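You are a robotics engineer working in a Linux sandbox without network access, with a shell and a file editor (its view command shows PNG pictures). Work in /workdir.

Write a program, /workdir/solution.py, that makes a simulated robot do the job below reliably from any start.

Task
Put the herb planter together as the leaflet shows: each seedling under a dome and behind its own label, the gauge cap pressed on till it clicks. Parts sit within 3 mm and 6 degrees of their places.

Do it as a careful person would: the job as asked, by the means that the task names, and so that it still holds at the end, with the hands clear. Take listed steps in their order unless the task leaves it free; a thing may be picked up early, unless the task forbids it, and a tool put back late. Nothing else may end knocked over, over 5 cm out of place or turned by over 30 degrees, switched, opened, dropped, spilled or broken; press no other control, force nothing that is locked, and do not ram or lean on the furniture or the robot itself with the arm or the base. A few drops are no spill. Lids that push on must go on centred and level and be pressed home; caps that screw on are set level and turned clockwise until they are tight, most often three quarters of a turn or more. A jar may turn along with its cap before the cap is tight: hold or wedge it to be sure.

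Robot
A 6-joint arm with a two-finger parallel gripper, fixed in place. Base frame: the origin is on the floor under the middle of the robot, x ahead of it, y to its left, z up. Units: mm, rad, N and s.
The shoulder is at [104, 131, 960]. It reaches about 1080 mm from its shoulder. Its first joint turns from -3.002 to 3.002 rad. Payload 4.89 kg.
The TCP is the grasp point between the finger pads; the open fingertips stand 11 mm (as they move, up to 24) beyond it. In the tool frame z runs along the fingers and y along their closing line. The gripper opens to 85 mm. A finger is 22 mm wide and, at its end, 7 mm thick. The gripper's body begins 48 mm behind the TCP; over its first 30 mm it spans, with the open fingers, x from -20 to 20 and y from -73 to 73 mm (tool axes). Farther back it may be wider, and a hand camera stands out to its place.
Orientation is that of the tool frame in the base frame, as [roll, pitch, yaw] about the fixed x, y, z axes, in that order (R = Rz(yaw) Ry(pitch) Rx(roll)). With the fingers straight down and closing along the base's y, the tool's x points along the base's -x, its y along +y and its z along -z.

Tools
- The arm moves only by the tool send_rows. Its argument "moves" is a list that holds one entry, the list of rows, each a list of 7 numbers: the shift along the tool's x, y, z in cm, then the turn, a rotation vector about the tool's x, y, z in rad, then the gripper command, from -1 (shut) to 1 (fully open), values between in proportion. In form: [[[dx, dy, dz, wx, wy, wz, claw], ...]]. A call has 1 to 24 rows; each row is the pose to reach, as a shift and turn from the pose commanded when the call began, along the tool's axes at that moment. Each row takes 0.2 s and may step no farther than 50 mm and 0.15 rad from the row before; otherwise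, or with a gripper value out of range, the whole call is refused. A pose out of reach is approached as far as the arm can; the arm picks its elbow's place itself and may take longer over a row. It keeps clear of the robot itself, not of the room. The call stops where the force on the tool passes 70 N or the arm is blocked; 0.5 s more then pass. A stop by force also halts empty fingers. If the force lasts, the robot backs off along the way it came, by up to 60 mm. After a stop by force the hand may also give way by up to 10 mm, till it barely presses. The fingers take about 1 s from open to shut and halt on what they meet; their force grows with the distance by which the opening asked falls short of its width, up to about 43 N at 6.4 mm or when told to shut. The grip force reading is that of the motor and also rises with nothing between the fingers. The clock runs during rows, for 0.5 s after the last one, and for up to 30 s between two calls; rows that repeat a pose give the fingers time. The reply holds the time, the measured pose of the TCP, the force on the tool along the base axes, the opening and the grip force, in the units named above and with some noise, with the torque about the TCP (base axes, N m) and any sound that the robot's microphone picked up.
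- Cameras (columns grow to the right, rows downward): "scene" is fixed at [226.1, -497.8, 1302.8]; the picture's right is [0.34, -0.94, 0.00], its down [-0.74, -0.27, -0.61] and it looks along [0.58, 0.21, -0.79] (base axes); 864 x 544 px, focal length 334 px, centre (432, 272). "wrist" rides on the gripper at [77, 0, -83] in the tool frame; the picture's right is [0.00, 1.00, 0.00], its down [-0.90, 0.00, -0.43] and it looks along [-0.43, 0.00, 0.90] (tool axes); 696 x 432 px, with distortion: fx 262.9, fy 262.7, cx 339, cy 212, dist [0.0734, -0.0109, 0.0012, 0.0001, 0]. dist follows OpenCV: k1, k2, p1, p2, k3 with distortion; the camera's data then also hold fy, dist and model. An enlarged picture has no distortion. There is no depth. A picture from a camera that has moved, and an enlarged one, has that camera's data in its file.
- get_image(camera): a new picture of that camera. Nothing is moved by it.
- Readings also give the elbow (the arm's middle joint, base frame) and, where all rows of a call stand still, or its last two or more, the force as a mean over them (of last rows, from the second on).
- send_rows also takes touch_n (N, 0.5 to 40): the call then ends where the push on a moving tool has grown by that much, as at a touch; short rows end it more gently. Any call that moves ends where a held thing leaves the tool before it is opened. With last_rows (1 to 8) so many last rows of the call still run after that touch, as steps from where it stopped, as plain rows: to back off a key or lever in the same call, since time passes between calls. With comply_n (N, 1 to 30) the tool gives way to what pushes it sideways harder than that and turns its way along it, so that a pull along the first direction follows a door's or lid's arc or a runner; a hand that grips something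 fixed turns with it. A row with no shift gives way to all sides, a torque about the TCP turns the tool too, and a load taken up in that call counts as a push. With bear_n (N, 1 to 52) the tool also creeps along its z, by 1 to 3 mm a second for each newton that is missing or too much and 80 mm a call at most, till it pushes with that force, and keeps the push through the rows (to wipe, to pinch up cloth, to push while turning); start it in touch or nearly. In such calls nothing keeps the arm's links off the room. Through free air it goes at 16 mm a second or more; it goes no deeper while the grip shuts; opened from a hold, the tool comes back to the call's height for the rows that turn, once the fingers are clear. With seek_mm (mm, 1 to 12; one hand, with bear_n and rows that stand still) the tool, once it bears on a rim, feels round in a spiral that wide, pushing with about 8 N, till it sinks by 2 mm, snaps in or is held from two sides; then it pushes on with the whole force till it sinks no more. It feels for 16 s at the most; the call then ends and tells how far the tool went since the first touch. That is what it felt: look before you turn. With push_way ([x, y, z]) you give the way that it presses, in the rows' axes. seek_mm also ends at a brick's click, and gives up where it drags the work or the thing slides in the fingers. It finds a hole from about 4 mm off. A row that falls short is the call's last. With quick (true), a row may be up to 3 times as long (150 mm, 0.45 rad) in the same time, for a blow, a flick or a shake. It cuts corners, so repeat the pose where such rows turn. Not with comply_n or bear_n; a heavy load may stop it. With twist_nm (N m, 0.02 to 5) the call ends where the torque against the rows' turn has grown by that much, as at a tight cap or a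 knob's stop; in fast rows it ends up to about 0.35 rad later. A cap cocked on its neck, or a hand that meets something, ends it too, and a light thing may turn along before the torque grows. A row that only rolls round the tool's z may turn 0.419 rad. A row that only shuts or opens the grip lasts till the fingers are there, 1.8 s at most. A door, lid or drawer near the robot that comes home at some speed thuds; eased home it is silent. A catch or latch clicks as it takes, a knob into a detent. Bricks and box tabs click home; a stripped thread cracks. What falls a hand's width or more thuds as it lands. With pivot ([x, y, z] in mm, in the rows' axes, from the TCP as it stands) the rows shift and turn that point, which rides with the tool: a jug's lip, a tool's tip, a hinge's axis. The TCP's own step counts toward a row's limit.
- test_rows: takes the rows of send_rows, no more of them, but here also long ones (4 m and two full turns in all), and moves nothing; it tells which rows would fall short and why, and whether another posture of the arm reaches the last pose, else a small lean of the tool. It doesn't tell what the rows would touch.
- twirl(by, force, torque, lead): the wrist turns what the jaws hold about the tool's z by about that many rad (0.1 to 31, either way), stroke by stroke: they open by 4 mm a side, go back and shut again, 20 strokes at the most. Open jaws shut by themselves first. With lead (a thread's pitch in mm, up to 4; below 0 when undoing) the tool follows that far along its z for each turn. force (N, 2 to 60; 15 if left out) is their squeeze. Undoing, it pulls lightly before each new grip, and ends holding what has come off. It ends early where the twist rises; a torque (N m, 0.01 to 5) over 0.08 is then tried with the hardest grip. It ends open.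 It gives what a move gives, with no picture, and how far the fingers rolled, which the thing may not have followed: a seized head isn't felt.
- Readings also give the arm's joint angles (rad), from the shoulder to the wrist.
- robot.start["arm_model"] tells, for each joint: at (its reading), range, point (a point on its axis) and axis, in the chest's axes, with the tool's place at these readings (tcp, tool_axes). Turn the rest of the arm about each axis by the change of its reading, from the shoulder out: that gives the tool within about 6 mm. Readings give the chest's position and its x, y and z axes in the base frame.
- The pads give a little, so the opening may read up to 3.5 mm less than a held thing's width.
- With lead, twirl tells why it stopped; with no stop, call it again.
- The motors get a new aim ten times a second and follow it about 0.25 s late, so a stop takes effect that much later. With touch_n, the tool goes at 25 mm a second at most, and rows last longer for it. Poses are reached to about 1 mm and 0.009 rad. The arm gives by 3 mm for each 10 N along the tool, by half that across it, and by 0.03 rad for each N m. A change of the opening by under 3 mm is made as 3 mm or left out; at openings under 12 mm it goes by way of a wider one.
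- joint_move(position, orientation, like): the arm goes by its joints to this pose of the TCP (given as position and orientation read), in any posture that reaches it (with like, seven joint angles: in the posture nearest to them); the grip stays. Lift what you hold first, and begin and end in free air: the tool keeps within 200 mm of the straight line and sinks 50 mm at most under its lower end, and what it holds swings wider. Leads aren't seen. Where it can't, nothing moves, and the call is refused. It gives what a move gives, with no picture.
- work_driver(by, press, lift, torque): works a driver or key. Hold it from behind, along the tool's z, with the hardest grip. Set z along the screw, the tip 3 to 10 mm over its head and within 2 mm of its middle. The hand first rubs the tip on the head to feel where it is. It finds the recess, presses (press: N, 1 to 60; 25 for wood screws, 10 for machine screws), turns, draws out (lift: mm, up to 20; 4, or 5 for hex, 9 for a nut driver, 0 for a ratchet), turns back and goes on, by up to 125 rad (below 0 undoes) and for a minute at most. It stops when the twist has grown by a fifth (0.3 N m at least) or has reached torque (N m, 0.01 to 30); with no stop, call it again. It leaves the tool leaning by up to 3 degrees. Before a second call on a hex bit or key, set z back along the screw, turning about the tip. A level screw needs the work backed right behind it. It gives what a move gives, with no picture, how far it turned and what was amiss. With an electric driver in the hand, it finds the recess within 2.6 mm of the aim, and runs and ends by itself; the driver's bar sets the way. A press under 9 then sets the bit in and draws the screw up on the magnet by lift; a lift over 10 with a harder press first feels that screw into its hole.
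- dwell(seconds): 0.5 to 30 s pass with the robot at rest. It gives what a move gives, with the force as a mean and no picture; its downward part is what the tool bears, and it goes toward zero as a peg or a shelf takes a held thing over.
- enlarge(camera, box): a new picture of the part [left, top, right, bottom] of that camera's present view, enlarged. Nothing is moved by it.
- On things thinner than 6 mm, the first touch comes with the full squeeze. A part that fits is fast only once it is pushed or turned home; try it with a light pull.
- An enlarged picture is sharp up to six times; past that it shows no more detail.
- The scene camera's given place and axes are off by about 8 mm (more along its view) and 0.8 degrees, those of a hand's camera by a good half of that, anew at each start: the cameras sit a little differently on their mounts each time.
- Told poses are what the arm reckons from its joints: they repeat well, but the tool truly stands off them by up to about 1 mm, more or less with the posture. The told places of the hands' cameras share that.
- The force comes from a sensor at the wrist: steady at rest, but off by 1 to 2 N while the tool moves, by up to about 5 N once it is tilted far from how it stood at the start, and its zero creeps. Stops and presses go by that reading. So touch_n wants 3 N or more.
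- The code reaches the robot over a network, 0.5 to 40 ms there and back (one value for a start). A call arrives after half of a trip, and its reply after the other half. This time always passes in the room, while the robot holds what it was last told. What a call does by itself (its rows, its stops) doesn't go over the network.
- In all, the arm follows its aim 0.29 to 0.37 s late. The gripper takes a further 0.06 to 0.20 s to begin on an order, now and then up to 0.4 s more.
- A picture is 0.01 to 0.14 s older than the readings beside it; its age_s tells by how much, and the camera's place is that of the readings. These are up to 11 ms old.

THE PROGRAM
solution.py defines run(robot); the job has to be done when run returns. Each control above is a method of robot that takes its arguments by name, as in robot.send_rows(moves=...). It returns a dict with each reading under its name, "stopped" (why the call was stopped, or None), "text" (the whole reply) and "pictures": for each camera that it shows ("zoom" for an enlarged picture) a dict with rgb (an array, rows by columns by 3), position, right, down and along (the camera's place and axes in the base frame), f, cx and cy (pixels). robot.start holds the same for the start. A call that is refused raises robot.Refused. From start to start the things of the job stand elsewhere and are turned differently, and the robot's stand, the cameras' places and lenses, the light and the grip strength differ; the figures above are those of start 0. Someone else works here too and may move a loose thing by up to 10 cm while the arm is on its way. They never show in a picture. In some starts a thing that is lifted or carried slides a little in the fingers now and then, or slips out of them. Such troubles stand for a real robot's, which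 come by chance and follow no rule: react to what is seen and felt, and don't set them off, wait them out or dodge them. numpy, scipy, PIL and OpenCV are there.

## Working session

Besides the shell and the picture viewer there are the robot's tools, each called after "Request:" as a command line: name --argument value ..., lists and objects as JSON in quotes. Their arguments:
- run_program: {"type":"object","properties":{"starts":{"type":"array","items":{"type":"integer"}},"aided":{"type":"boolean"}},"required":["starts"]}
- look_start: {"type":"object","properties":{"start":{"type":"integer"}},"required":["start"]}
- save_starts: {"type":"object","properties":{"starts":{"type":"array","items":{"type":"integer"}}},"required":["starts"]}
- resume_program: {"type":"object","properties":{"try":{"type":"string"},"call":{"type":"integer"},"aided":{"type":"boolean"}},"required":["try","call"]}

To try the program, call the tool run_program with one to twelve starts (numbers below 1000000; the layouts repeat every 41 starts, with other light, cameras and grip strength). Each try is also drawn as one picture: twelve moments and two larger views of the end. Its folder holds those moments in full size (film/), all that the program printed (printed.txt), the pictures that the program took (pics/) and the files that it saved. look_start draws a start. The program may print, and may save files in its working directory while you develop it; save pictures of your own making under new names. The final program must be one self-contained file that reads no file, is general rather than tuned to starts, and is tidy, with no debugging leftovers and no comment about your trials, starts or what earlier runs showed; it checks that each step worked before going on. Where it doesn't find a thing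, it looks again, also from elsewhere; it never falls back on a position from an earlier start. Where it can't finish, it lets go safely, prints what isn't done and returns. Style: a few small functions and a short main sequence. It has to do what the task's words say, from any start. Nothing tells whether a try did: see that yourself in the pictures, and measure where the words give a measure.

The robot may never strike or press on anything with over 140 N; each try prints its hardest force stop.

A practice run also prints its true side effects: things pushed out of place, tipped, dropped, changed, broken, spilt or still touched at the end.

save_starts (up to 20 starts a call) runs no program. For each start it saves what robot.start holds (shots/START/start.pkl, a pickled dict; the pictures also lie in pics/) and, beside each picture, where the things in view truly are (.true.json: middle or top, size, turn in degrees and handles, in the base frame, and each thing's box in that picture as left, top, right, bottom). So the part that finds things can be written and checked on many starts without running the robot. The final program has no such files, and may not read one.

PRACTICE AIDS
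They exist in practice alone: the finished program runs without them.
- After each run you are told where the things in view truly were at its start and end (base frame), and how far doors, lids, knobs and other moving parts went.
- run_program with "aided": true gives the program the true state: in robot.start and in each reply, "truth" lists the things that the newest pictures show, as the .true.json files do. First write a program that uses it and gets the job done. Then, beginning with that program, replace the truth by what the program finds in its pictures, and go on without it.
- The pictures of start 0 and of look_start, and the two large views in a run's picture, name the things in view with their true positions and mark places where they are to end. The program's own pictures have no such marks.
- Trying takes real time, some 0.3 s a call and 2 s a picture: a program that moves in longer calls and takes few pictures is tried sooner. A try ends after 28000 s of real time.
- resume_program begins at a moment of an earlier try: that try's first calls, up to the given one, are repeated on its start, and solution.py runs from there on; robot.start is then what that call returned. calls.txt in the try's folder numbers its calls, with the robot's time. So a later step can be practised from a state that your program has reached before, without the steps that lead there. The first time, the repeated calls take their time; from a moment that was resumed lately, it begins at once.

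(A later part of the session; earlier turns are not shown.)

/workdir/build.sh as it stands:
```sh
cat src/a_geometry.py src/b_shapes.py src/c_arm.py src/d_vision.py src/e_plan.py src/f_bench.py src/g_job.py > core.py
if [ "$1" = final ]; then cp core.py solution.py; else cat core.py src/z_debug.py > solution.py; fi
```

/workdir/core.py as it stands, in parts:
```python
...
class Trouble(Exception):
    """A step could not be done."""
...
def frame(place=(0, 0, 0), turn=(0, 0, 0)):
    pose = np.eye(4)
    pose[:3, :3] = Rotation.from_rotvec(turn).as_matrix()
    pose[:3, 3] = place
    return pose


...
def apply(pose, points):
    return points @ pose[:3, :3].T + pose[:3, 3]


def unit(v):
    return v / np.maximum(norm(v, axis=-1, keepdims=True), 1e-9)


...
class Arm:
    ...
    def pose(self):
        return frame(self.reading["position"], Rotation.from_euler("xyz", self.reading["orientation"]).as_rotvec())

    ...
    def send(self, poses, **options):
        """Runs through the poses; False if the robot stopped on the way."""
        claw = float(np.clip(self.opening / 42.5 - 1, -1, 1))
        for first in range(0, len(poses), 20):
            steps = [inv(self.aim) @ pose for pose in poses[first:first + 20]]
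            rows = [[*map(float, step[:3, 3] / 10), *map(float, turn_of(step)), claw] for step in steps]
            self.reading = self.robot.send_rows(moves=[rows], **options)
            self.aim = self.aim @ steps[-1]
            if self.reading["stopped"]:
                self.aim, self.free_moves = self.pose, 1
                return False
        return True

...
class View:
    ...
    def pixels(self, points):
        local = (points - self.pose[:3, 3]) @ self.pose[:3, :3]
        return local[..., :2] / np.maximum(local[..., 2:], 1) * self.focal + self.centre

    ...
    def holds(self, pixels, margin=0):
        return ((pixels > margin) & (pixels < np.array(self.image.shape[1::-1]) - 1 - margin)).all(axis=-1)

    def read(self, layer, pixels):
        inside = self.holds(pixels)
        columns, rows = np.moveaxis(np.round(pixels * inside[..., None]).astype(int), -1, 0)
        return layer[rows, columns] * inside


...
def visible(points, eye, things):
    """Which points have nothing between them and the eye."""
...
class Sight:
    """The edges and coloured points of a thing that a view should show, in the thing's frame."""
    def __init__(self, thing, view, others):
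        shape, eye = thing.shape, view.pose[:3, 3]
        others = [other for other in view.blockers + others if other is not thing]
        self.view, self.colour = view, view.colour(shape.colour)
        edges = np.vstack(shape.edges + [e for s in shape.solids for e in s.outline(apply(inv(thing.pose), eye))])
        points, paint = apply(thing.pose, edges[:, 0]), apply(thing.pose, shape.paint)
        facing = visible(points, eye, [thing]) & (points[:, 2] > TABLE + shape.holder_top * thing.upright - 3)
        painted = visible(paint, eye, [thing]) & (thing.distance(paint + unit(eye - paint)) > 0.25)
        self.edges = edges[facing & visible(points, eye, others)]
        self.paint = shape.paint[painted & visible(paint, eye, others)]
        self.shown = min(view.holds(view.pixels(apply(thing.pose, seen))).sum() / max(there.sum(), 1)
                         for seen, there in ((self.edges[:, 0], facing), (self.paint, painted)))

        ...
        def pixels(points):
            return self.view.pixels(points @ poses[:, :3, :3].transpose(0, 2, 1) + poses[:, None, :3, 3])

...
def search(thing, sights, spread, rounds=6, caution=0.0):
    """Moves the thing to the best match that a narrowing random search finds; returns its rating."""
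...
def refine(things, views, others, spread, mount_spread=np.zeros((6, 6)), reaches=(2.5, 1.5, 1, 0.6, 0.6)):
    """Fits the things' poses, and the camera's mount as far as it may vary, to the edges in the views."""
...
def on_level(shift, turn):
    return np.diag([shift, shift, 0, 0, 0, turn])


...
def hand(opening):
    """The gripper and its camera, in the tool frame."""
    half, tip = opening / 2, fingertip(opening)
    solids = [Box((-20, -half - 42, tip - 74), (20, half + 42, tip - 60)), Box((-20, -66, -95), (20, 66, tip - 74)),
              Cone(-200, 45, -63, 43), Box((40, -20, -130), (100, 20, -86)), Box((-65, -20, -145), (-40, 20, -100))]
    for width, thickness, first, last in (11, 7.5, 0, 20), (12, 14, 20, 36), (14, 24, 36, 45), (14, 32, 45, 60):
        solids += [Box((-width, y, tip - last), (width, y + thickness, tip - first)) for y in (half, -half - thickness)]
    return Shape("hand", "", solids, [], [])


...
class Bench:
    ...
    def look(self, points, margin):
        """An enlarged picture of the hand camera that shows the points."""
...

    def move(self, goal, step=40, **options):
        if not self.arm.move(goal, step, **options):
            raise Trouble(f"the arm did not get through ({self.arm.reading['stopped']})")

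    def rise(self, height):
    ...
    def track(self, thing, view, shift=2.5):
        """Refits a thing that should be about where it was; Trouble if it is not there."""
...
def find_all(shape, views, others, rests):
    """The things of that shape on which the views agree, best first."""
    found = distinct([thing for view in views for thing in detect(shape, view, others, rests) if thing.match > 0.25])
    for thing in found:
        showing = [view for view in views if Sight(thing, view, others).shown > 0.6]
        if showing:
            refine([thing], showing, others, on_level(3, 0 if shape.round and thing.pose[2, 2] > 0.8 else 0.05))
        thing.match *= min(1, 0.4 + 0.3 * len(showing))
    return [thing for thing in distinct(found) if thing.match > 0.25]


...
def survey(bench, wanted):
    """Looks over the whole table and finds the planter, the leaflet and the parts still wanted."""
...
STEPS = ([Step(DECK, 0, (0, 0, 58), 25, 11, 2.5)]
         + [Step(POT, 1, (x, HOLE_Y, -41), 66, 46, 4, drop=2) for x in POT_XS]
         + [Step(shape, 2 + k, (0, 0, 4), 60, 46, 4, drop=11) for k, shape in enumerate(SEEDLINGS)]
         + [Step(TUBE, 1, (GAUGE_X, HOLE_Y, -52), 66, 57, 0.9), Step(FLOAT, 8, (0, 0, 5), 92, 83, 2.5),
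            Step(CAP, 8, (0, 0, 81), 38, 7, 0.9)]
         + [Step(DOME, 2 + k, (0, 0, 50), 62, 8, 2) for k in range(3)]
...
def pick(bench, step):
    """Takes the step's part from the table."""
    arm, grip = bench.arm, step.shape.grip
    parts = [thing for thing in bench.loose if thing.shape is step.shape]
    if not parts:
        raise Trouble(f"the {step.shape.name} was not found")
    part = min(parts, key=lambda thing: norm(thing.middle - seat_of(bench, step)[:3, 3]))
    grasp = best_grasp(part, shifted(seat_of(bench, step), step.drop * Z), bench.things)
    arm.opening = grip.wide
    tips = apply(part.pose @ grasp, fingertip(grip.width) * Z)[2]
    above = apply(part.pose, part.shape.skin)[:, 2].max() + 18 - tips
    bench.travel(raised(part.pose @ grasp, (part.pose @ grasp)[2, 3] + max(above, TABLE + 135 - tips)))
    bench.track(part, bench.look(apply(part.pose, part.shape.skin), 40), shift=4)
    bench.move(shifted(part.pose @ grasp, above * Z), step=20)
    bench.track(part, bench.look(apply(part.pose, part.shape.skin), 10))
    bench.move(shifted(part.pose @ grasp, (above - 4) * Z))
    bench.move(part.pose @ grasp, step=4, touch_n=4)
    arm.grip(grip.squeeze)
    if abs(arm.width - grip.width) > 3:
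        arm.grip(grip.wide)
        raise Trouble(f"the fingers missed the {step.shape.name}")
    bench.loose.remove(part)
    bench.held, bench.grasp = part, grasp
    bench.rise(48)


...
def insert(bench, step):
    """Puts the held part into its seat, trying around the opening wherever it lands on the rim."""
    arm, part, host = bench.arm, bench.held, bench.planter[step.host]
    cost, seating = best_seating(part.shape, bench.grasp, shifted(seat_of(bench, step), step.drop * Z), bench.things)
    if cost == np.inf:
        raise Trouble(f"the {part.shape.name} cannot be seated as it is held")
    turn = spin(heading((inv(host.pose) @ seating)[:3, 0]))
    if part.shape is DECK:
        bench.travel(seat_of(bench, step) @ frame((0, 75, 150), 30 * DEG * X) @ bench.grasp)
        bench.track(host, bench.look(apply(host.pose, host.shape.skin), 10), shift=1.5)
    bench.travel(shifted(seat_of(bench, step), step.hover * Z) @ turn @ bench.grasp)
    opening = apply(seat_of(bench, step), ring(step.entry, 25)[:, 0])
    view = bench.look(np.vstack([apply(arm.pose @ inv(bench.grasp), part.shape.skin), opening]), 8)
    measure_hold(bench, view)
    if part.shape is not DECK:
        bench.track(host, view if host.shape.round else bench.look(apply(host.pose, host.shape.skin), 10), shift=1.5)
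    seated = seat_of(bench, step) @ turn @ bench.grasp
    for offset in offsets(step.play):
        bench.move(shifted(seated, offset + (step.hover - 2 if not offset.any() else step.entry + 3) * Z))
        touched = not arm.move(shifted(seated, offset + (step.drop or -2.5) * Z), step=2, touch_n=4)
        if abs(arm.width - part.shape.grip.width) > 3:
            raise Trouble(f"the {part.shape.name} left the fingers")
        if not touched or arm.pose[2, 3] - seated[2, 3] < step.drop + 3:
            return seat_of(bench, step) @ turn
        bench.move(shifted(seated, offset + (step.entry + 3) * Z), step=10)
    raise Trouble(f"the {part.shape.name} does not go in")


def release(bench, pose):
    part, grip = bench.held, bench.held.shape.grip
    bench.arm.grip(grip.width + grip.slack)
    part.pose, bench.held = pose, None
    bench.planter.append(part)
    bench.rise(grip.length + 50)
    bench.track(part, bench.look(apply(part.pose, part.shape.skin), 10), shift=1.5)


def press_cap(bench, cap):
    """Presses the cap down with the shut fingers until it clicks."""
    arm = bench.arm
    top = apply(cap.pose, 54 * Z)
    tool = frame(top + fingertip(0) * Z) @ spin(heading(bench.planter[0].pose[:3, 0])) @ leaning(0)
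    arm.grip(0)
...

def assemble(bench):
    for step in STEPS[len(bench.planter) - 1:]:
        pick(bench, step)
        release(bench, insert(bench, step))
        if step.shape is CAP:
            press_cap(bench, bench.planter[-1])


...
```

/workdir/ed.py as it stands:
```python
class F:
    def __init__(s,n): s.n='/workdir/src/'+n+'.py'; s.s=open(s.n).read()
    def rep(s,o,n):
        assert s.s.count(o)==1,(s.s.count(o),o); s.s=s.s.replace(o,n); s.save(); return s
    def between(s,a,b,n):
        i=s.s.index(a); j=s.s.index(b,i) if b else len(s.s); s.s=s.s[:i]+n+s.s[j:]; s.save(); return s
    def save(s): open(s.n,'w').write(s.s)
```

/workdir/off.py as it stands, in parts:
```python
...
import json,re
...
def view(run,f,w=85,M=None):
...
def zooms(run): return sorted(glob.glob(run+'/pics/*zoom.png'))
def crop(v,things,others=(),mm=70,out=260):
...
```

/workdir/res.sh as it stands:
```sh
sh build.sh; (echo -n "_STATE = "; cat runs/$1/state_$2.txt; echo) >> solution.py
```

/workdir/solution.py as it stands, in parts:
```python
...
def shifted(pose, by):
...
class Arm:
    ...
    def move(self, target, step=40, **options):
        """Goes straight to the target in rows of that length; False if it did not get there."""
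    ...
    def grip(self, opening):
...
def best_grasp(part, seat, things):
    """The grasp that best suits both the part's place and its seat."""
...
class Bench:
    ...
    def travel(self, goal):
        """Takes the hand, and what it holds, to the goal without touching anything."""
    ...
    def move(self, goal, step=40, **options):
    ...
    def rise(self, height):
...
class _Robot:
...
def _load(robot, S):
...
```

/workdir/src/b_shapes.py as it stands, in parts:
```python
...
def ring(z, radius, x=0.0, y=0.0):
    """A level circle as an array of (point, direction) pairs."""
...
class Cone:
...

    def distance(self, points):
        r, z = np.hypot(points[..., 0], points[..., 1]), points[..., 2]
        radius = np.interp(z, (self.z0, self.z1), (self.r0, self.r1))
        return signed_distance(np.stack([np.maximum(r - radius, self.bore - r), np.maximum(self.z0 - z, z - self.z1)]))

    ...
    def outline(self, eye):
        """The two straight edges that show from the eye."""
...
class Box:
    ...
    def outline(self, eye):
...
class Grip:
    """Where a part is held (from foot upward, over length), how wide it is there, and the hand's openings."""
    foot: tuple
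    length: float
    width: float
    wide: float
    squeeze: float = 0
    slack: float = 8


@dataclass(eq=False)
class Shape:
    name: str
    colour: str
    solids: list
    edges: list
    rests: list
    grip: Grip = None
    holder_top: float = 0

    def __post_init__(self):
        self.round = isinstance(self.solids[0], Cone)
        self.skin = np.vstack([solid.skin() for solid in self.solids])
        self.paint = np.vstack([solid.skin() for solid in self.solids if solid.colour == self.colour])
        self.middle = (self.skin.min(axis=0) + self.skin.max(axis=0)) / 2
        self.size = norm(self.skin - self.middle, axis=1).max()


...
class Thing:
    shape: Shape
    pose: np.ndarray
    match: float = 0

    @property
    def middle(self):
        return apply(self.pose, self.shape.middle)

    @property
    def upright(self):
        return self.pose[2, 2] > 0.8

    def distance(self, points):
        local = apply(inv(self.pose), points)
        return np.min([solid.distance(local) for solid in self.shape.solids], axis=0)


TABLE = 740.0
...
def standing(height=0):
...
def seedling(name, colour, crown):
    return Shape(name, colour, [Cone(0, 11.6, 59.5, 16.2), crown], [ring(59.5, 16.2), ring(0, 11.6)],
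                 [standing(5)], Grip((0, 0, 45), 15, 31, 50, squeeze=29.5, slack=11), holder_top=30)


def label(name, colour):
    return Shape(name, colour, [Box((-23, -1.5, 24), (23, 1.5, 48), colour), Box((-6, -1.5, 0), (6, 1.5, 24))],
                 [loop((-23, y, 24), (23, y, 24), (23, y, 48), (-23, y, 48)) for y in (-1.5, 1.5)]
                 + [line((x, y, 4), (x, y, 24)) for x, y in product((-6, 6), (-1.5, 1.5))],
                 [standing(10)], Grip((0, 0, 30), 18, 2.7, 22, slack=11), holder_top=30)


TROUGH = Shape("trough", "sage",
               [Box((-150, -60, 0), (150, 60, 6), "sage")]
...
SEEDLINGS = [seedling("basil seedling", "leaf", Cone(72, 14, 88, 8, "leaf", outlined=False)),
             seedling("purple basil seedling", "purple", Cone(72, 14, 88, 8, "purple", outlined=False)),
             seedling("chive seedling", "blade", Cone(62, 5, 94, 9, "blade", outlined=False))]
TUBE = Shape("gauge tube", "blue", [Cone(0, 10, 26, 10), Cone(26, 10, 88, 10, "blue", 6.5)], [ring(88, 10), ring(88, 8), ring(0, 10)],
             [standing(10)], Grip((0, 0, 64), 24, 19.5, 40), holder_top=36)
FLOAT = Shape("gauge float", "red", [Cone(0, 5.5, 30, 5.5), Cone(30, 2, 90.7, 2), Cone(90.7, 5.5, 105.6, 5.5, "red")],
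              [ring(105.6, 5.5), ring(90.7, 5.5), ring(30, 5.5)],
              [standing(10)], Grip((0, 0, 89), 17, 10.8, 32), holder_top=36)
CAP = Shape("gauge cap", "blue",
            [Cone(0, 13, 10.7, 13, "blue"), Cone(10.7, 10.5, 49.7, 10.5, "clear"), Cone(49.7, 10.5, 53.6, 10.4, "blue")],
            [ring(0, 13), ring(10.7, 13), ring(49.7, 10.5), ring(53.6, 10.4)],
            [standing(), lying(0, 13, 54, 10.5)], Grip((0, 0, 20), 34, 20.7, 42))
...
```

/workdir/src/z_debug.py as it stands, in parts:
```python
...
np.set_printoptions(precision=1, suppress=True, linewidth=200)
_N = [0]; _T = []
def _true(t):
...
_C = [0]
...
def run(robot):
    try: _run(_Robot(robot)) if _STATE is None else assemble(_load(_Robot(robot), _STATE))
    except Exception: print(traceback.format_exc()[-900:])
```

View /workdir/tmp/a.png

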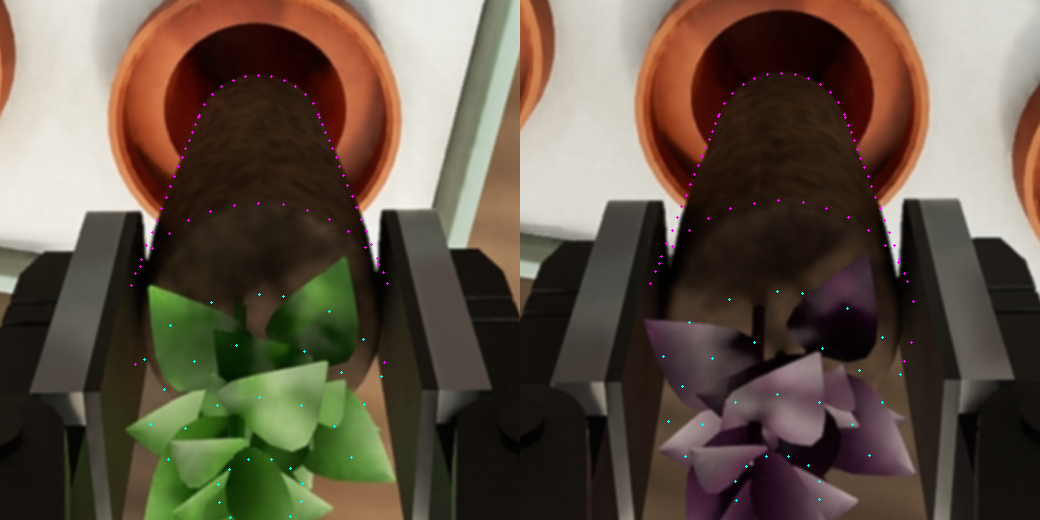

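```bash
cd /workdir && cat > t1.py <<'E'
from off import *
R='runs/016_start1';np.set_printoptions(precision=2,suppress=True,linewidth=200)
XY=((838.0,-70.2),(778.3,-110.9),(897.3,-29.2))
D=[(view(R,f'{R}/pics/{f}_zoom.png',50),k,XY[k],0) for k,fs in ((0,(200,202,230)),) for f in fs]
D+=[(view(R,f'{R}/pics/{f}_zoom.png',50),k,XY[k],1) for k,fs in ((0,(180,182)),(1,(180,182,200,202)),(2,(180,230,232))) for f in fs]
D+=[(view(R,f,85),k,xy,1) for f in zooms(R)[6:18] for k,xy in enumerate(XY)]
zs=np.arange(0,34,1.);rs=np.arange(13,24,.5);M=np.zeros((len(zs),len(rs)));N=M*0
for v,k,xy,full in D:
  t=Thing(SEEDLINGS[k],frame((*xy,745)))
  if not v.holds(v.pixels(t.middle),-50): continue
  for i,z in enumerate(zs):
    for j,r in enumerate(rs):
        e=ring(z,r);p=apply(t.pose,e[:,0]);ok=visible(p,v.pose[:3,3],[t]*full+v.blockers)&v.holds(v.pixels(p))
        if z<10: ok&=(e[:,0,:2]@(v.pose[:2,3]-xy)>0)
        at=v.pixels(p[ok]);way=unit(v.pixels(p[ok]+e[ok,1])-at)@(1,-1j)
        M[i,j]+=-(v.read(v.edges,at)*way**2).real.sum();N[i,j]+=ok.sum()
M/=np.maximum(N,1)
for i,j in np.argwhere((M==maximum_filter(M,3))&(M>.25)): print(zs[i],rs[j],round(M[i,j],2))
ims=[crop(v,[Thing(SEEDLINGS[k],frame((*xy,745)))],mm=55,out=260) for v,k,xy,_ in D[12:] if v.holds(v.pixels(np.array([*xy,780])),30)]
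cv2.imwrite('tmp/a.png',np.hstack(ims[:6])[...,::-1])
E
python t1.py
```

```text
0.0 19.0 0.67
14.0 13.0 0.45
18.0 17.0 0.42
19.0 18.0 0.42
21.0 18.5 0.43
23.0 15.5 0.67
```

View /workdir/tmp/a.png

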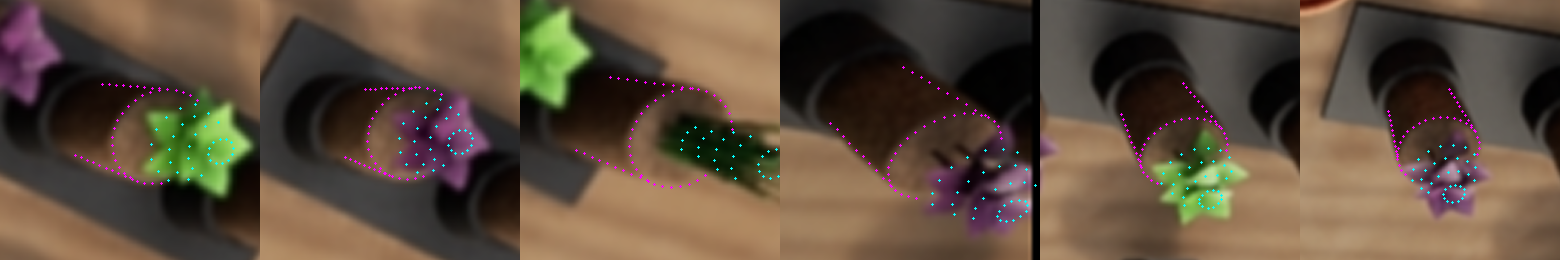

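```bash
cd /workdir && sh res.sh 017_start1 113 && cat >> solution.py <<'E'
def run(robot):
    b=_load(_Robot(robot),_STATE);b.loose.append(Thing(SEEDLINGS[0],frame((838,-70.2,745))));arm=b.arm
    for sh,ask in zip(SEEDLINGS,(28,26,23)):
        part=[t for t in b.loose if t.shape is sh][0];g=best_grasp(part,b.planter[2].pose@frame((0,0,15)),b.things)
        arm.opening=50;b.travel(shifted(part.pose@g,60*Z));b.move(part.pose@g,step=6);arm.grip(ask);r=robot.dwell(seconds=1)
        print(sh.name,ask,r['gripper_width'],r['finger_force']);b.rise(10);print(arm.width,arm.reading['finger_force']);b.move(part.pose@g,step=5);arm.grip(50);b.rise(70)
E
```

```text
(no output)
```

Request:
resume_program --try "017_start1" --call 113

```text
start 1: the program ran to its end; ended at 253 s after 30 calls; force stops 0; side effects: none; picture: runs/018_start1/film.png
truly, at the start (base frame, mm): planter deck middle [501.0, -230.0, 750.0], turned -133.0 degrees; planter pot middle [1098.0, -183.0, 769.0], turned -127.0 degrees; basil seedling middle [838.0, -71.0, 791.0], turned -145.0 degrees; basil label middle [419.0, -628.0, 774.0], turned -121.0 degrees; seedling dome middle [448.0, -430.0, 777.0], turned -123.0 degrees; planter pot middle [677.0, -94.0, 769.0], turned 153.0 degrees; purple basil seedling middle [779.0, -112.0, 791.0], turned -145.0 degrees; purple basil label middle [497.0, -500.0, 774.0], turned -121.0 degrees; seedling dome middle [346.0, -487.0, 777.0], turned -133.0 degrees; planter pot middle [962.0, -140.0, 769.0], turned -19.0 degrees; chive seedling middle [898.0, -30.0, 794.0], turned -145.0 degrees; chive label middle [458.0, -564.0, 774.0], turned -121.0 degrees; seedling dome middle [284.0, -587.0, 777.0], turned 171.0 degrees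; gauge tube middle [527.0, -559.0, 794.0], turned -121.0 degrees; gauge float middle [485.0, -627.0, 803.0], turned -121.0 degrees; gauge cap middle [331.0, -360.0, 767.0], turned -107.0 degrees
truly, at the end (base frame, mm): planter deck middle [633.0, -321.0, 808.0], turned -135.0 degrees; planter pot middle [615.0, -360.0, 786.0], turned -110.0 degrees; basil seedling middle [838.0, -71.0, 791.0], turned -146.0 degrees; basil label middle [419.0, -628.0, 774.0], turned -121.0 degrees; seedling dome middle [448.0, -430.0, 777.0], turned -123.0 degrees; planter pot middle [717.0, -257.0, 786.0], turned 171.0 degrees; purple basil seedling middle [779.0, -112.0, 791.0], turned -145.0 degrees; purple basil label middle [497.0, -500.0, 774.0], turned -121.0 degrees; seedling dome middle [346.0, -487.0, 777.0], turned -133.0 degrees; planter pot middle [664.0, -308.0, 786.0], turned -14.0 degrees; chive seedling middle [898.0, -29.0, 794.0], turned -145.0 degrees; chive label middle [458.0, -564.0, 774.0], turned -121.0 degrees; seedling dome middle [284.0, -587.0, 777.0], turned 171.0 degrees; gauge tube middle [527.0, -559.0, 794.0], turned -121.0 degrees; gauge float middle [485.0, -627.0, 803.0], turned -121.0 degrees; gauge cap middle [331.0, -360.0, 767.0], turned -107.0 degrees
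basil seedling 28 29.7 3.9
29.7 3.8
purple basil seedling 26 28.9 6.7
28.9 6.4
chive seedling 23 25.1 8.6
25.1 8.4
```

```bash
cd /workdir && python - <<'E'
from ed import F
f=F('b_shapes')
f.rep('''    edges: list
    rests: list
    grip: Grip = None
    holder_top: float = 0
''','''    edges: list = ()
    rests: list = ()
    grip: Grip = None
    holder: "Shape" = None
''')
f.rep('''    def distance(self, points):
        local = apply(inv(self.pose), points)''','''    @property
    def in_holder(self):
        return self.shape.holder and self.upright and abs(self.pose[2, 3] - self.shape.rests[0][2, 3]) < 1

    def distance(self, points):
        local = apply(inv(self.pose), points)''')
f.rep('''                 [standing(5)], Grip((0, 0, 45), 15, 31, 50, squeeze=29.5, slack=11), holder_top=30)''','''                 [standing(5)], Grip((0, 0, 45), 15, 29.7, 50, squeeze=28, slack=12), PLUG_SOCKET)''')
f.rep('''Grip((0, 0, 30), 18, 2.7, 22, slack=11), holder_top=30)''','''Grip((0, 0, 30), 18, 2.7, 22, slack=11), LABEL_SOCKET)''')
f.rep('''Grip((0, 0, 64), 24, 19.5, 40), holder_top=36)''','''Grip((0, 0, 64), 24, 19.5, 40), GAUGE_SOCKET)''')
f.rep('''Grip((0, 0, 89), 17, 10.8, 32), holder_top=36)''','''Grip((0, 0, 89), 17, 10.8, 32), GAUGE_SOCKET)''')
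f.rep('''TROUGH = Shape(''','''PLUG_SOCKET = Shape("socket", "", [Cone(0, 18.7, 22.3, 18.7, bore=15.6)], [ring(22.3, 15.6), ring(22.3, 18.7), ring(0, 19)])
GAUGE_SOCKET = Shape("socket", "", [Cone(-1, 11, 23, 11)])
LABEL_SOCKET = Shape("socket", "", [Box((-8, -3, -1), (8, 3, 17))])
TROUGH = Shape(''')
f=F('d_vision')
f.rep('''        edges = np.vstack(shape.edges + [e for s in shape.solids for e in s.outline(apply(inv(thing.pose), eye))])
''','''        whole = [thing, Thing(shape.holder, thing.pose)] if thing.in_holder else [thing]
        edges = np.vstack([edge for piece in whole for edge in piece.shape.edges]
                          + [edge for solid in shape.solids for edge in solid.outline(apply(inv(thing.pose), eye))])
''').rep('''        facing = visible(points, eye, [thing]) & (points[:, 2] > TABLE + shape.holder_top * thing.upright - 3)
''','''        facing = visible(points, eye, whole) & (points[:, 2] > TABLE - 3)
''')
F('e_plan').rep('solids, [], [])','solids)')
f=F('f_bench')
f.rep('''            refine([thing], showing, others, on_level(3, 0 if shape.round and thing.pose[2, 2] > 0.8 else 0.05))
''','''            spread = on_level(3, 0 if shape.round and thing.upright else 0.05)
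            search(thing, [Sight(thing, view, others) for view in showing], spread, rounds=4)
            refine([thing], showing, others, spread)
''')
E
sh build.sh; for r in 017_start1 017_start2; do python off2.py runs/$r 6; done
```

```text
  trough                 0.81/0.0 0.25/133.1 0.25/135.5  t=15.5
  leaflet                0.83/0.0  t=3.6
  deck                   0.79/0.3  t=12.4
  pot                    0.71/0.8 0.69/1.8 0.58/2.0  t=5.3
  dome                   0.50/0.2 0.49/1.1 0.48/0.7  t=9.8
  gauge cap              0.64/1.2 0.26/277.9  t=17.8
  gauge tube             0.71/1.0 0.30/291.3 0.30/292.0  t=3.1
  gauge float            0.50/0.6  t=5.5
  basil seedling         0.53/0.8  t=1.7
  purple basil seedling  0.52/1.0  t=2.1
  chive seedling         0.51/1.7  t=5.6
  basil label            0.47/1.2 0.33/1013.6 0.31/1019.4 0.29/1026.0  t=10.0
  purple basil label     0.54/1.4  t=6.5
  chive label            0.44/2.3  t=5.8
  trough                 0.79/0.0  t=18.1
  leaflet                0.85/0.0  t=2.8
  deck                   0.82/1.0 0.32/349.6  t=15.7
  pot                    0.73/0.4 0.72/0.2 0.70/0.5  t=3.2
  dome                   0.54/1.1 0.50/0.5 0.49/0.5  t=7.9
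  gauge cap              0.45/0.4  t=10.1
  gauge tube             0.75/0.7  t=1.6
  gauge float            0.54/0.8  t=3.5
  basil seedling         0.63/0.3  t=1.9
  purple basil seedling  0.57/1.1  t=2.2
  chive seedling         0.54/0.2  t=3.3
  basil label            0.61/1.1 0.31/1019.2 0.30/1033.1  t=7.2
  purple basil label     0.61/0.6  t=7.0
  chive label            0.58/1.4 0.25/972.9  t=4.3
```

```bash
cd /workdir && python - <<'E'
from ed import F
f=F('c_arm')
f.rep('''            self.reading = self.robot.send_rows(moves=[rows], **options)
''','''            try:
                self.reading = self.robot.send_rows(moves=[rows], **options)
            except self.robot.Refused as refusal:
                raise Trouble(f"a move was refused: {refusal}") from refusal
''')
f=F('f_bench')
f.rep('''    def move(self, goal, step=40, **options):
        if not self.arm.move(goal, step, **options):
            raise Trouble(f"the arm did not get through ({self.arm.reading['stopped']})")
''','''    def reaches(self, goal, step=40, **options):
        """Moves straight toward the goal and tells whether it got there; Trouble if the held part is lost."""
        arrived = self.arm.move(goal, step, **options)
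        if self.held and not self.held.shape.grip.fits(self.arm.width):
            name, self.held = self.held.shape.name, None
            raise Trouble(f"the {name} slipped out of the fingers")
        return arrived

    def move(self, goal, step=40, **options):
        if not self.reaches(goal, step, **options):
            raise Trouble(f"the arm did not get through ({self.arm.reading['stopped']})")
''')
F('b_shapes').rep('''    slack: float = 8
''','''    slack: float = 8

    def fits(self, opening):
        return max(self.width - 3, 0.4 * self.width + 0.6 * self.squeeze) < opening < self.width + 3.5
''')
f=F('g_job')
f.rep("    if abs(arm.width - grip.width) > 3:\n        arm.grip(grip.wide)","    if not grip.fits(arm.width):\n        arm.grip(grip.wide)")
f.rep('''        touched = not arm.move(shifted(seated, offset + (step.drop or -2.5) * Z), step=2, touch_n=4)
        if abs(arm.width - part.shape.grip.width) > 3:
            raise Trouble(f"the {part.shape.name} left the fingers")
''','''        touched = not bench.reaches(shifted(seated, offset + (step.drop or -2.5) * Z), step=2, touch_n=4)
''')
f.rep('''    bench.track(part, bench.look(apply(part.pose, part.shape.skin), 10), shift=1.5)


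def press''','''    try:
        bench.track(part, bench.look(apply(part.pose, part.shape.skin), 10), shift=1.5)
    except Trouble:
        bench.planter.remove(part)
        raise


def press''')
f.between('def assemble(bench):','def run(robot)','''def do_step(bench, step):
    """Puts one part in its place; whenever something is amiss, backs off, looks again and retries."""
    for attempt in range(5):
        try:
            if attempt:
                bench.rise(max(20, TABLE + 230 - bench.arm.aim[2, 3]))
                survey(bench, [later.shape for later in STEPS[len(bench.planter) - 1 + bool(bench.held):]])
            if not bench.held:
                pick(bench, step)
            release(bench, insert(bench, step))
            return
        except Trouble as trouble:
            print(f"Trying again, as {trouble}.")
    raise Trouble(f"the {step.shape.name} could not be put in place")


def assemble(bench):
    for step in STEPS[len(bench.planter) - 1:]:
        do_step(bench, step)
        if step.shape is CAP:
            press_cap(bench, bench.planter[-1])


''')
f=F('z_debug')
f.rep("_N = [0]; _T = []","""_print = print
def print(*a):
    with open('log.txt', 'a') as _f: _print(*a, file=_f)
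    if str(a[0]).startswith(('Trying', 'Traceback', 'Not done', 'Done', 'The ')): _print('[%d]' % _C[0], *a)
_N = [0]; _T = []""").rep("format_exc()[-900:]","format_exc()[:10] + traceback.format_exc()[-400:]")
E
sh res.sh 017_start1 113
```

```text
(no output)
```

Request:
resume_program --try "017_start1" --call 113 --aided true

```text
start 1: the program ran to its end; ended at 1021 s after 506 calls; force stops 0; side effects: none; picture: runs/019_start1/film.png
truly, at the start (base frame, mm): planter deck middle [501.0, -230.0, 750.0], turned -133.0 degrees; planter pot middle [1098.0, -183.0, 769.0], turned -127.0 degrees; basil seedling middle [838.0, -71.0, 791.0], turned -145.0 degrees; basil label middle [419.0, -628.0, 774.0], turned -121.0 degrees; seedling dome middle [448.0, -430.0, 777.0], turned -123.0 degrees; planter pot middle [677.0, -94.0, 769.0], turned 153.0 degrees; purple basil seedling middle [779.0, -112.0, 791.0], turned -145.0 degrees; purple basil label middle [497.0, -500.0, 774.0], turned -121.0 degrees; seedling dome middle [346.0, -487.0, 777.0], turned -133.0 degrees; planter pot middle [962.0, -140.0, 769.0], turned -19.0 degrees; chive seedling middle [898.0, -30.0, 794.0], turned -145.0 degrees; chive label middle [458.0, -564.0, 774.0], turned -121.0 degrees; seedling dome middle [284.0, -587.0, 777.0], turned 171.0 degrees; gauge tube middle [527.0, -559.0, 794.0], turned -121.0 degrees; gauge float middle [485.0, -627.0, 803.0], turned -121.0 degrees; gauge cap middle [331.0, -360.0, 767.0], turned -107.0 degrees
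truly, at the end (base frame, mm): planter deck middle [633.0, -322.0, 808.0], turned -135.0 degrees; planter pot middle [615.0, -360.0, 786.0], turned -110.0 degrees; basil seedling middle [716.0, -257.0, 807.0], turned -159.0 degrees; seedling dome middle [716.0, -257.0, 844.0], turned -98.0 degrees; planter pot middle [716.0, -257.0, 786.0], turned 171.0 degrees; purple basil seedling middle [666.0, -309.0, 807.0], turned -164.0 degrees; purple basil label middle [629.0, -272.0, 828.0], turned -135.0 degrees; seedling dome middle [666.0, -309.0, 844.0], turned -98.0 degrees; planter pot middle [666.0, -309.0, 786.0], turned -14.0 degrees; chive seedling middle [615.0, -360.0, 810.0], turned -179.0 degrees; chive label middle [579.0, -323.0, 828.0], turned -135.0 degrees; seedling dome middle [615.0, -360.0, 844.0], turned -154.0 degrees; gauge tube middle [566.0, -408.0, 790.0], turned -105.0 degrees; gauge float middle [566.0, -407.0, 804.0], turned -105.0 degrees; gauge cap middle [566.0, -408.0, 853.0], turned -83.0 degrees; planter trough middle [632.0, -321.0, 775.0], turned -135.0 degrees
[113] Trying again, as the basil seedling was not found.
[293] Trying again, as the gauge cap does not go in.
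[372] Trying again, as the gauge cap does not go in.
[451] Trying again, as the gauge cap does not go in.
```

```bash
cd /workdir; grep -v '^    [a-z].*\] -\?[0-9]* ' runs/019_start1/log.txt | cut -c1-170 | awk '/stop: row.*touch/{n++; if(n>6 && n<60) next} {print}' | head -170
```

```text
PICK basil seedling call 113 t 198.5
   TROUBLE the basil seedling was not found
Trying again, as the basil seedling was not found.
survey 66s mount [ 0.5  4.1 -4.7] [2.2 2.  2.7]
PICK basil seedling call 138 t 228.7
   track basil seedling [838.  -70.4 745. ] moved [ 0.1 -0.1  0. ] m0.54 #1  ERR [0.  0.6] 0.0 tilt 0
   track basil seedling [838.1 -70.4 745. ] moved [ 0.1 -0.1  0. ] m0.51 #2  ERR [0.2 0.5] 0.0 tilt 0
   tilt 5 roll 0.08 w 30.0 f 4.5
  INSERT call 146
   hold foot(tool) [-0.3  0.3  2.5] turn [0.1 1.4 0.1] m0.52 w 30.0 #3  ERR [ 1.2 -0.6] -2.6 tilt 0
   track pot [ 716.2 -256.3  757. ] moved [ 0.4 -0.4  0. ] m0.81 #4  ERR [-0.7  0.7] -0.0 tilt 0
   in at [ 0.1 -0.4 11. ] seat [ 716.2 -256.3  761. ] [0.6, -0.2, -0.5]
   track basil seedling [ 715.1 -255.5  761. ] moved [-1.1  0.7  0. ] m0.66 #5  ERR [-0.8  1.4] -0.0 tilt 0
PICK purple basil seedling call 156 t 285.4
   track purple basil seedling [ 778.8 -111.4  745. ] moved [-0.  -0.3  0. ] m0.50 #6  ERR [-0.1  0.5] -0.0 tilt 0
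   track purple basil seedling [ 778.6 -111.3  745. ] moved [-0.2  0.1  0. ] m0.48 #7  ERR [-0.3  0.7] -0.0 tilt 0
   tilt 5 roll 0.01 w 29.7 f 4.8
  INSERT call 164
   hold foot(tool) [-0.   1.1 -0.5] turn [-1.   1.4 -0.2] m0.39 w 29.7 #8  ERR [ 0.8 -0.7] 0.6 tilt 0
   track pot [ 664.  -307.2  757. ] moved [ 0.1 -0.7  0. ] m0.81 #9  ERR [-0.   0.8] -0.0 tilt 0
   in at [ 0.4 -0.8 11.5] seat [ 664.  -307.2  761. ] [0.3, -0.2, -0.4]
   track purple basil seedling [ 661.2 -305.1  761. ] moved [-2.7  2.1  0. ] m0.72 #10  ERR [-4.7  3.9] -0.0 tilt 0
PICK chive seedling call 174 t 314.6
   track chive seedling [897.7 -29.4 745. ] moved [ 0.7 -0.6  0. ] m0.54 #11  ERR [-0.3  0.5] 0.0 tilt 0
   track chive seedling [897.4 -29.6 745. ] moved [-0.3 -0.2  0. ] m0.51 #12  ERR [-0.6  0.3] 0.0 tilt 0
   tilt 5 roll -0.02 w 28.9 f 2.7
  INSERT call 182
   hold foot(tool) [0.6 1.2 3.2] turn [-0.6  1.   0.1] m0.48 w 28.9 #13  ERR [ 0.1 -0.4] -2.9 tilt 0
   track pot [ 614.6 -358.9  757. ] moved [ 0.5 -0.6  0. ] m0.83 #14  ERR [-0.4  1.1] -0.0 tilt 0
   in at [ 0.1 -0.2 11.3] seat [ 614.6 -358.9  761. ] [0.5, 0.0, -0.3]
   track chive seedling [ 614.1 -358.2  761. ] moved [-0.5  0.7  0. ] m0.70 #15  ERR [-1.   0.8] -0.0 tilt 0
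PICK gauge tube call 192 t 345.0
   track gauge tube [ 526.  -557.7  750. ] moved [-0.7  0.5  0. ] m0.78 #16  ERR [-0.8  1.3] 0.0 tilt 0
   track gauge tube [ 526.3 -557.9  750. ] moved [ 0.2 -0.1  0. ] m0.77 #17  ERR [-0.6  1.1] 0.0 tilt 0
   tilt 0 roll -0.01 w 19.7 f 29.2
  INSERT call 200
   hold foot(tool) [-1.5  0.5  0.3] turn [ 0.4 -0.5  0.7] m0.82 w 19.7 #18  ERR [0.4 0.2] -0.4 tilt 0
   track deck [ 632.2 -320.3  798. ] moved [ 0.4 -0.3  0. ] m0.70 #19  ERR [-0.8  0.7] 0.0 tilt 0
      [208] stop: row 15: touch as was asked; the commande [ 564.8 -407.7  833.6] [0.2, 0.0, 0.8] 19.7
   in at [-0.3 -0.3 -0.6] seat [ 566.2 -406.9  746. ] [0.2, 0.0, 0.8]
   track gauge tube [ 564.8 -405.9  746. ] moved [-1.4  0.9  0. ] m0.74 #20  ERR [-0.1  1.1] 0.0 tilt 0
PICK gauge float call 211 t 374.0
   track gauge float [ 484.9 -626.4  750. ] moved [-0.7  0.3  0. ] m0.68 #21  ERR [-0.1  0.6] 0.0 tilt 0
   track gauge float [ 484.8 -626.1  750. ] moved [-0.1  0.3  0. ] m0.64 #22  ERR [-0.2  0.9] 0.0 tilt 0
   tilt 5 roll 0.07 w 10.8 f 29.1
  INSERT call 219
   hold foot(tool) [-1.  -0.1 -0.7] turn [ 0.3 -0.6 -0. ] m0.42 w 10.8 #23  ERR [-0.2  1. ] 0.2 tilt 0
   track gauge tube [ 564.9 -406.4  746. ] moved [ 0.1 -0.4  0. ] m0.68 #24  ERR [0.  0.7] 0.0 tilt 0
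      [227] stop: row 8: touch as was asked; the commanded [ 565.8 -408.1  864.5] [0.4, 0.1, 1.5] 10.8
   in at [-0.3  0.5  0.2] seat [ 564.9 -406.4  751. ] [0.4, 0.1, 1.5]
   track gauge float [ 564.3 -404.9  751. ] moved [-0.6  1.5  0. ] m0.81 #25  ERR [-0.7  1.1] 0.0 tilt 0
PICK gauge cap call 230 t 405.5
   track gauge cap [ 331.  -359.7  740. ] moved [-0.2 -0.1  0. ] m0.78 #26  ERR [0.  0.3] 0.0 tilt 0
   track gauge cap [ 331.2 -359.3  740. ] moved [0.2 0.4 0. ] m0.66 #27  ERR [0.2 0.7] 0.0 tilt 0
   tilt 0 roll -0.00 w 20.8 f 28.3
  INSERT call 238
   hold foot(tool) [0.2 0.4 1.4] turn [0.1 0.3 0. ] m0.52 w 20.8 #28  ERR [0.  0.1] -1.1 tilt 0
   track gauge tube [ 565.  -406.2  746. ] moved [0.1 0.2 0. ] m0.68 #29  ERR [0.1 0.8] 0.0 tilt 0
      [244] stop: row 18: touch as was asked; the commande [ 564.8 -405.8  878.3] [0.3, 0.1, 0.7] 20.8
      [247] stop: row 5: touch as was asked; the commanded [ 566.1 -406.4  878.2] [0.0, 0.2, 0.7] 20.8
      [250] stop: row 5: touch as was asked; the commanded [ 564.  -405.7  878.2] [0.1, 0.4, 1.2] 20.8
      [253] stop: row 5: touch as was asked; the commanded [ 564.5 -406.1  878. ] [0.1, 0.1, 1.3] 20.8
   TROUBLE the gauge cap does not go in
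Trying again, as the gauge cap does not go in.
survey 66s mount [ 0.5  4.1 -4.7] [2.2 2.  2.7]
  INSERT call 318
   hold foot(tool) [-0.2 -0.2 -0.2] turn [ 0.4 -0.3  0. ] m0.48 w 20.8 #30  ERR [-0.1  0.7] -0.6 tilt 0
   track gauge tube [ 565.3 -407.   746. ] moved [ 0.3 -0.8  0. ] m0.63 #31  ERR [-0.6  0. ] 0.0 tilt 0
   TROUBLE the gauge cap does not go in
Trying again, as the gauge cap does not go in.
survey 67s mount [ 0.5  4.1 -4.7] [2.2 2.  2.7]
  INSERT call 397
   hold foot(tool) [ 0.3  0.2 -0.4] turn [-0.1  0.2  0.1] m0.50 w 20.8 #32  ERR [0.5 0.9] -0.7 tilt 1
   track gauge tube [ 565.9 -406.6  746. ] moved [1.  0.9 0. ] m0.68 #33  ERR [-0.   1.4] 0.0 tilt 0
   TROUBLE the gauge cap does not go in
Trying again, as the gauge cap does not go in.
survey 65s mount [ 0.5  4.1 -4.7] [2.2 2.  2.7]
  INSERT call 476
   hold foot(tool) [-0.3  0.3  0.1] turn [-0.2 -0.   0.1] m0.57 w 20.8 #34  ERR [0.2 0.7] -0.7 tilt 0
   track gauge tube [ 565.8 -406.9  746. ] moved [-0.  -0.2  0. ] m0.66 #35  ERR [-0.1  1.1] 0.0 tilt 0
   in at [ 0.8 -0.2 -0.3] seat [ 565.8 -406.9  827. ] [0.3, 0.9, 0.9]
   track gauge cap [ 566.5 -406.7  827. ] moved [0.7 0.2 0. ] m0.60 #36  ERR [-0.5  1.3] 0.0 tilt 0
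time_s: 835.3 position: [566.9, -406.9, 905.2] orientation: [3.141, 0.001, -2.353] ft_force: [0.2, 1.3, 4.4] torque: [-0.18, 0.02, -0.03] gripper_width: 0.0 finger_force:
time_s: 836.4 position: [567.1, -407.2, 905.1] orientation: [-3.14, 0.0, -2.353] ft_force: [0.4, 1.2, 6.5] torque: [-0.16, 0.06, -0.03] gripper_width: 0.0 finger_force: 1
time_s: 837.5 position: [567.4, -407.2, 905.0] orientation: [-3.14, 0.0, -2.353] ft_force: [0.1, 1.3, 8.5] torque: [-0.15, 0.03, -0.02] gripper_width: 0.0 finger_force: 1
time_s: 838.5 position: [566.5, -407.9, 904.5] orientation: [-3.138, 0.0, -2.353] ft_force: [0.4, 1.0, 12.3] torque: [-0.1, 0.07, -0.03] gripper_width: 0.0 finger_force: 
time_s: 839.6 position: [566.8, -407.5, 904.4] orientation: [-3.136, 0.0, -2.353] ft_force: [0.3, 0.9, 14.3] torque: [-0.13, 0.07, -0.03] gripper_width: 0.0 finger_force:
time_s: 840.7 position: [567.0, -407.8, 904.3] orientation: [-3.134, 0.0, -2.353] ft_force: [0.3, 1.2, 16.5] torque: [-0.16, 0.1, -0.04] gripper_width: 0.0 finger_force: 
time_s: 841.8 position: [567.8, -407.7, 904.5] orientation: [-3.133, -0.002, -2.353] ft_force: [0.2, 1.2, 20.4] torque: [-0.17, 0.1, -0.03] gripper_width: 0.0 finger_forc
time_s: 842.8 position: [567.8, -408.1, 904.3] orientation: [-3.133, 0.0, -2.353] ft_force: [0.2, 1.3, 22.3] torque: [-0.16, 0.08, -0.03] gripper_width: 0.0 finger_force:
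      [499] heard: snap
time_s: 843.9 position: [567.4, -407.9, 903.3] orientation: [-3.131, 0.0, -2.353] ft_force: [-0.1, 1.0, 24.2] torque: [-0.13, 0.03, -0.03] gripper_width: 0.0 finger_force
time_s: 845.0 position: [567.7, -408.0, 903.2] orientation: [-3.131, -0.002, -2.353] ft_force: [-0.1, 1.2, 26.6] torque: [-0.17, 0.04, -0.04] gripper_width: 0.0 finger_fo
time_s: 846.1 position: [567.7, -408.0, 903.2] orientation: [-3.129, -0.002, -2.353] ft_force: [0.0, 1.1, 28.6] torque: [-0.16, 0.04, -0.02] gripper_width: 0.0 finger_for
time_s: 847.1 position: [567.7, -408.1, 903.1] orientation: [-3.129, -0.002, -2.353] ft_force: [-0.3, 1.3, 32.6] torque: [-0.17, 0.03, -0.03] gripper_width: 0.0 finger_fo
time_s: 848.2 position: [567.8, -408.2, 903.1] orientation: [-3.128, -0.002, -2.353] ft_force: [-0.7, 1.7, 34.7] torque: [-0.15, 0.03, -0.03] gripper_width: 0.0 finger_fo
time_s: 849.3 position: [568.3, -408.7, 903.0] orientation: [-3.128, -0.002, -2.353] ft_force: [-0.9, 2.3, 38.9] torque: [-0.16, 0.06, -0.03] gripper_width: 0.0 finger_fo
time_s: 850.4 position: [568.4, -408.9, 903.0] orientation: [-3.126, -0.002, -2.353] ft_force: [-1.3, 2.4, 40.9] torque: [-0.11, 0.05, -0.03] gripper_width: 0.0 finger_fo
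time_s: 851.4 position: [568.6, -409.1, 902.9] orientation: [-3.126, -0.002, -2.351] ft_force: [-1.8, 2.8, 45.0] torque: [-0.1, 0.03, -0.03] gripper_width: 0.0 finger_for
time_s: 852.5 position: [568.3, -409.2, 902.9] orientation: [-3.125, 0.0, -2.353] ft_force: [-0.9, 2.5, 47.0] torque: [-0.12, 0.03, -0.03] gripper_width: 0.0 finger_force
time_s: 853.6 position: [568.4, -409.1, 902.9] orientation: [-3.123, -0.002, -2.351] ft_force: [-0.8, 2.7, 51.4] torque: [-0.11, 0.06, -0.02] gripper_width: 0.0 finger_fo
PICK dome call 509 t 855.9
   track dome [ 447.3 -429.5  740. ] moved [-0.6  0.1  0. ] m0.54 #37  ERR [-0.7  0.5] 0.0 tilt 0
   track dome [ 447.5 -429.4  740. ] moved [0.2 0.1 0. ] m0.44 #38  ERR [-0.4  0.6] 0.0 tilt 0
   tilt 0 roll -0.02 w 15.1 f 28.7
  INSERT call 517
   hold foot(tool) [-0.   0.5  0.5] turn [ 0.1  0.2 -0.1] m0.40 w 15.1 #39  ERR [0.  1.1] 0.6 tilt 0
   track pot [ 716.  -256.4  757. ] moved [0.2 0.6 0. ] m0.66 #40  ERR [0.  0.6] 0.0 tilt 0
   in at [ 0.  -0.1 -0.3] seat [ 716.  -256.4  807. ] [0.3, 1.1, 0.6]
   track dome [ 715.9 -256.4  807. ] moved [-0.1  0.1  0. ] m0.58 #41  ERR [-0.   0.7] 0.0 tilt 0
PICK dome call 527 t 885.1
   track dome [ 345.7 -485.4  740. ] moved [-0.4  0.5  0. ] m0.56 #42  ERR [-0.3  1.6] 0.0 tilt 0
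   track dome [ 345.6 -485.5  740. ] moved [-0.1 -0.1  0. ] m0.48 #43  ERR [-0.4  1.5] 0.0 tilt 0
   tilt 0 roll -0.06 w 15.1 f 28.5
  INSERT call 535
   hold foot(tool) [-0.   0.8 -0.1] turn [-0.2  0.2 -0. ] m0.39 w 15.1 #44  ERR [0.  0.6] 0.4 tilt 0
   track pot [ 665.5 -308.2  757. ] moved [ 2.  -0.3  0. ] m0.63 #45  ERR [-0.4  0.8] 0.0 tilt 0
   in at [ 0.2 -0.1  0.1] seat [ 665.5 -308.2  807. ] [0.3, 0.8, 0.5]
   track dome [ 665.5 -308.3  807. ] moved [-0.1 -0.1  0. ] m0.60 #46  ERR [-0.5  0.7] 0.0 tilt 0
PICK dome call 545 t 914.2
   track dome [ 283.6 -585.6  740. ] moved [-0.   0.2  0. ] m0.58 #47  ERR [-0.3  1.4] 0.0 tilt 0
   track dome [ 283.5 -585.7  740. ] moved [-0.1 -0.   0. ] m0.54 #48  ERR [-0.5  1.3] 0.0 tilt 0
   tilt 0 roll -0.02 w 15.1 f 29.0
  INSERT call 553
   hold foot(tool) [-0.  -0.1 -0.1] turn [ 0.2  0.2 -0. ] m0.40 w 15.1 #49  ERR [-0.3  0.6] 0.3 tilt 1
   track pot [ 614.6 -359.1  757. ] moved [0.5 0.5 0. ] m0.66 #50  ERR [-0.4  0.9] 0.0 tilt 0
   in at [-0.1 -0.5  0.2] seat [ 614.6 -359.1  807. ] [0.1, 0.7, 0.4]
   track dome [ 615.1 -359.5  807. ] moved [ 0.5 -0.5  0. ] m0.62 #51  ERR [0.1 0.5] 0.0 tilt 0
PICK basil label call 563 t 943.7
   track basil label [ 419.  -627.5  750. ] moved [-0.6 -0.6  0. ] m0.77 #52  ERR [-0.   0.5] -0.0 tilt 0
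   track basil label [ 418.9 -628.   750. ] moved [-0.1 -0.5  0. ] m0.77 #53  ERR [-0.1 -0. ] -0.0 tilt 0
   tilt 0 roll 0.87 w 2.7 f 24.3
  INSERT call 571
   hold foot(tool) [-0.7 -0.3 -0.4] turn [ 0.  -0.9  0.2] m0.79 w 2.7 #54  ERR [-0.1  0.3] 0.5 tilt 0
   track deck [ 633.2 -321.7  798. ] moved [ 1.4 -0.7  0. ] m0.64 #55  ERR [0.2 0.3] 0.0 tilt 0
      [578] stop: row 14: touch as was asked; the commande [ 679.8 -221.6  858. ] [0.4, 1.2, 0.7] 2.7
   in at [-0.6  0.4  0.5] seat [ 680.1 -221.8  804. ] [0.4, 1.2, 0.7]
   track basil label [ 679.6 -221.1  804. ] moved [-0.5  0.7  0. ] m0.80 #56  ERR [-0.4 -0.1] 0.0 tilt 0
PICK purple basil label call 581 t 969.5
   track purple basil label [ 496.  -500.3  750. ] moved [-1.3 -1.8 -0. ] m0.75 #57  ERR [-1.  -0.3] -0.0 tilt 0
   track purple basil label [ 496.1 -500.2  750. ] moved [0.1 0.1 0. ] m0.79 #58  ERR [-0.9 -0.2] -0.0 tilt 0
   tilt 10 roll 0.99 w 2.7 f 24.1
  INSERT call 590
   hold foot(tool) [ 0.3 -0.6 -0.2] turn [-0.1  0.6  0. ] m0.72 w 2.7 #59  ERR [-1.  -0.4] -0.3 tilt 0
   track deck [ 632.7 -321.   798. ] moved [-0.4  0.7  0. ] m0.65 #60  ERR [-0.3  1. ] 0.0 tilt 0
      [597] stop: row 14: touch as was asked; the commande [ 626.6 -275.4  859.5] [0.2, 1.6, 1.0] 2.7
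   in at [ 0.  -0.1  0.3] seat [ 628.9 -272.2  804. ] [0.2, 1.6, 1.0]
   track purple basil label [ 628.7 -272.4  804. ] moved [-0.2 -0.2  0. ] m0.77 #61  ERR [-0.3 -0.4] 0.0 tilt 0
PICK chive label call 600 t 995.1
   track chive label [ 457.5 -564.1  750. ] moved [-0.1 -0.8  0. ] m0.74 #62  ERR [-0.5 -0.1] -0.0 tilt 0
   track chive label [ 457.7 -563.7  750. ] moved [0.2 0.4 0. ] m0.76 #63  ERR [-0.3  0.3] -0.0 tilt 0
   tilt 0 roll 0.96 w 2.7 f 23.8
  INSERT call 609
   hold foot(tool) [-0.  -0.2 -0.6] turn [-0.4  0.4  0.1] m0.80 w 2.7 #64  ERR [-0.3 -0.1] 0.5 tilt 0
   track deck [ 633.1 -320.7  798. ] moved [0.4 0.4 0. ] m0.59 #65  ERR [0.1 1.3] 0.0 tilt 0
      [616] stop: row 14: touch as was asked; the commande [ 579.5 -323.1  857.6] [0.6, 0.8, 0.7] 2.7
   in at [0.4 0.1 0.3] seat [ 578.7 -323.1  804. ] [0.6, 0.8, 0.7]
   track chive label [ 578.9 -323.1  804. ] moved [0.2 0.  0. ] m0.76 #66  ERR [-0.1 -0.1] 0.0 tilt 0
```

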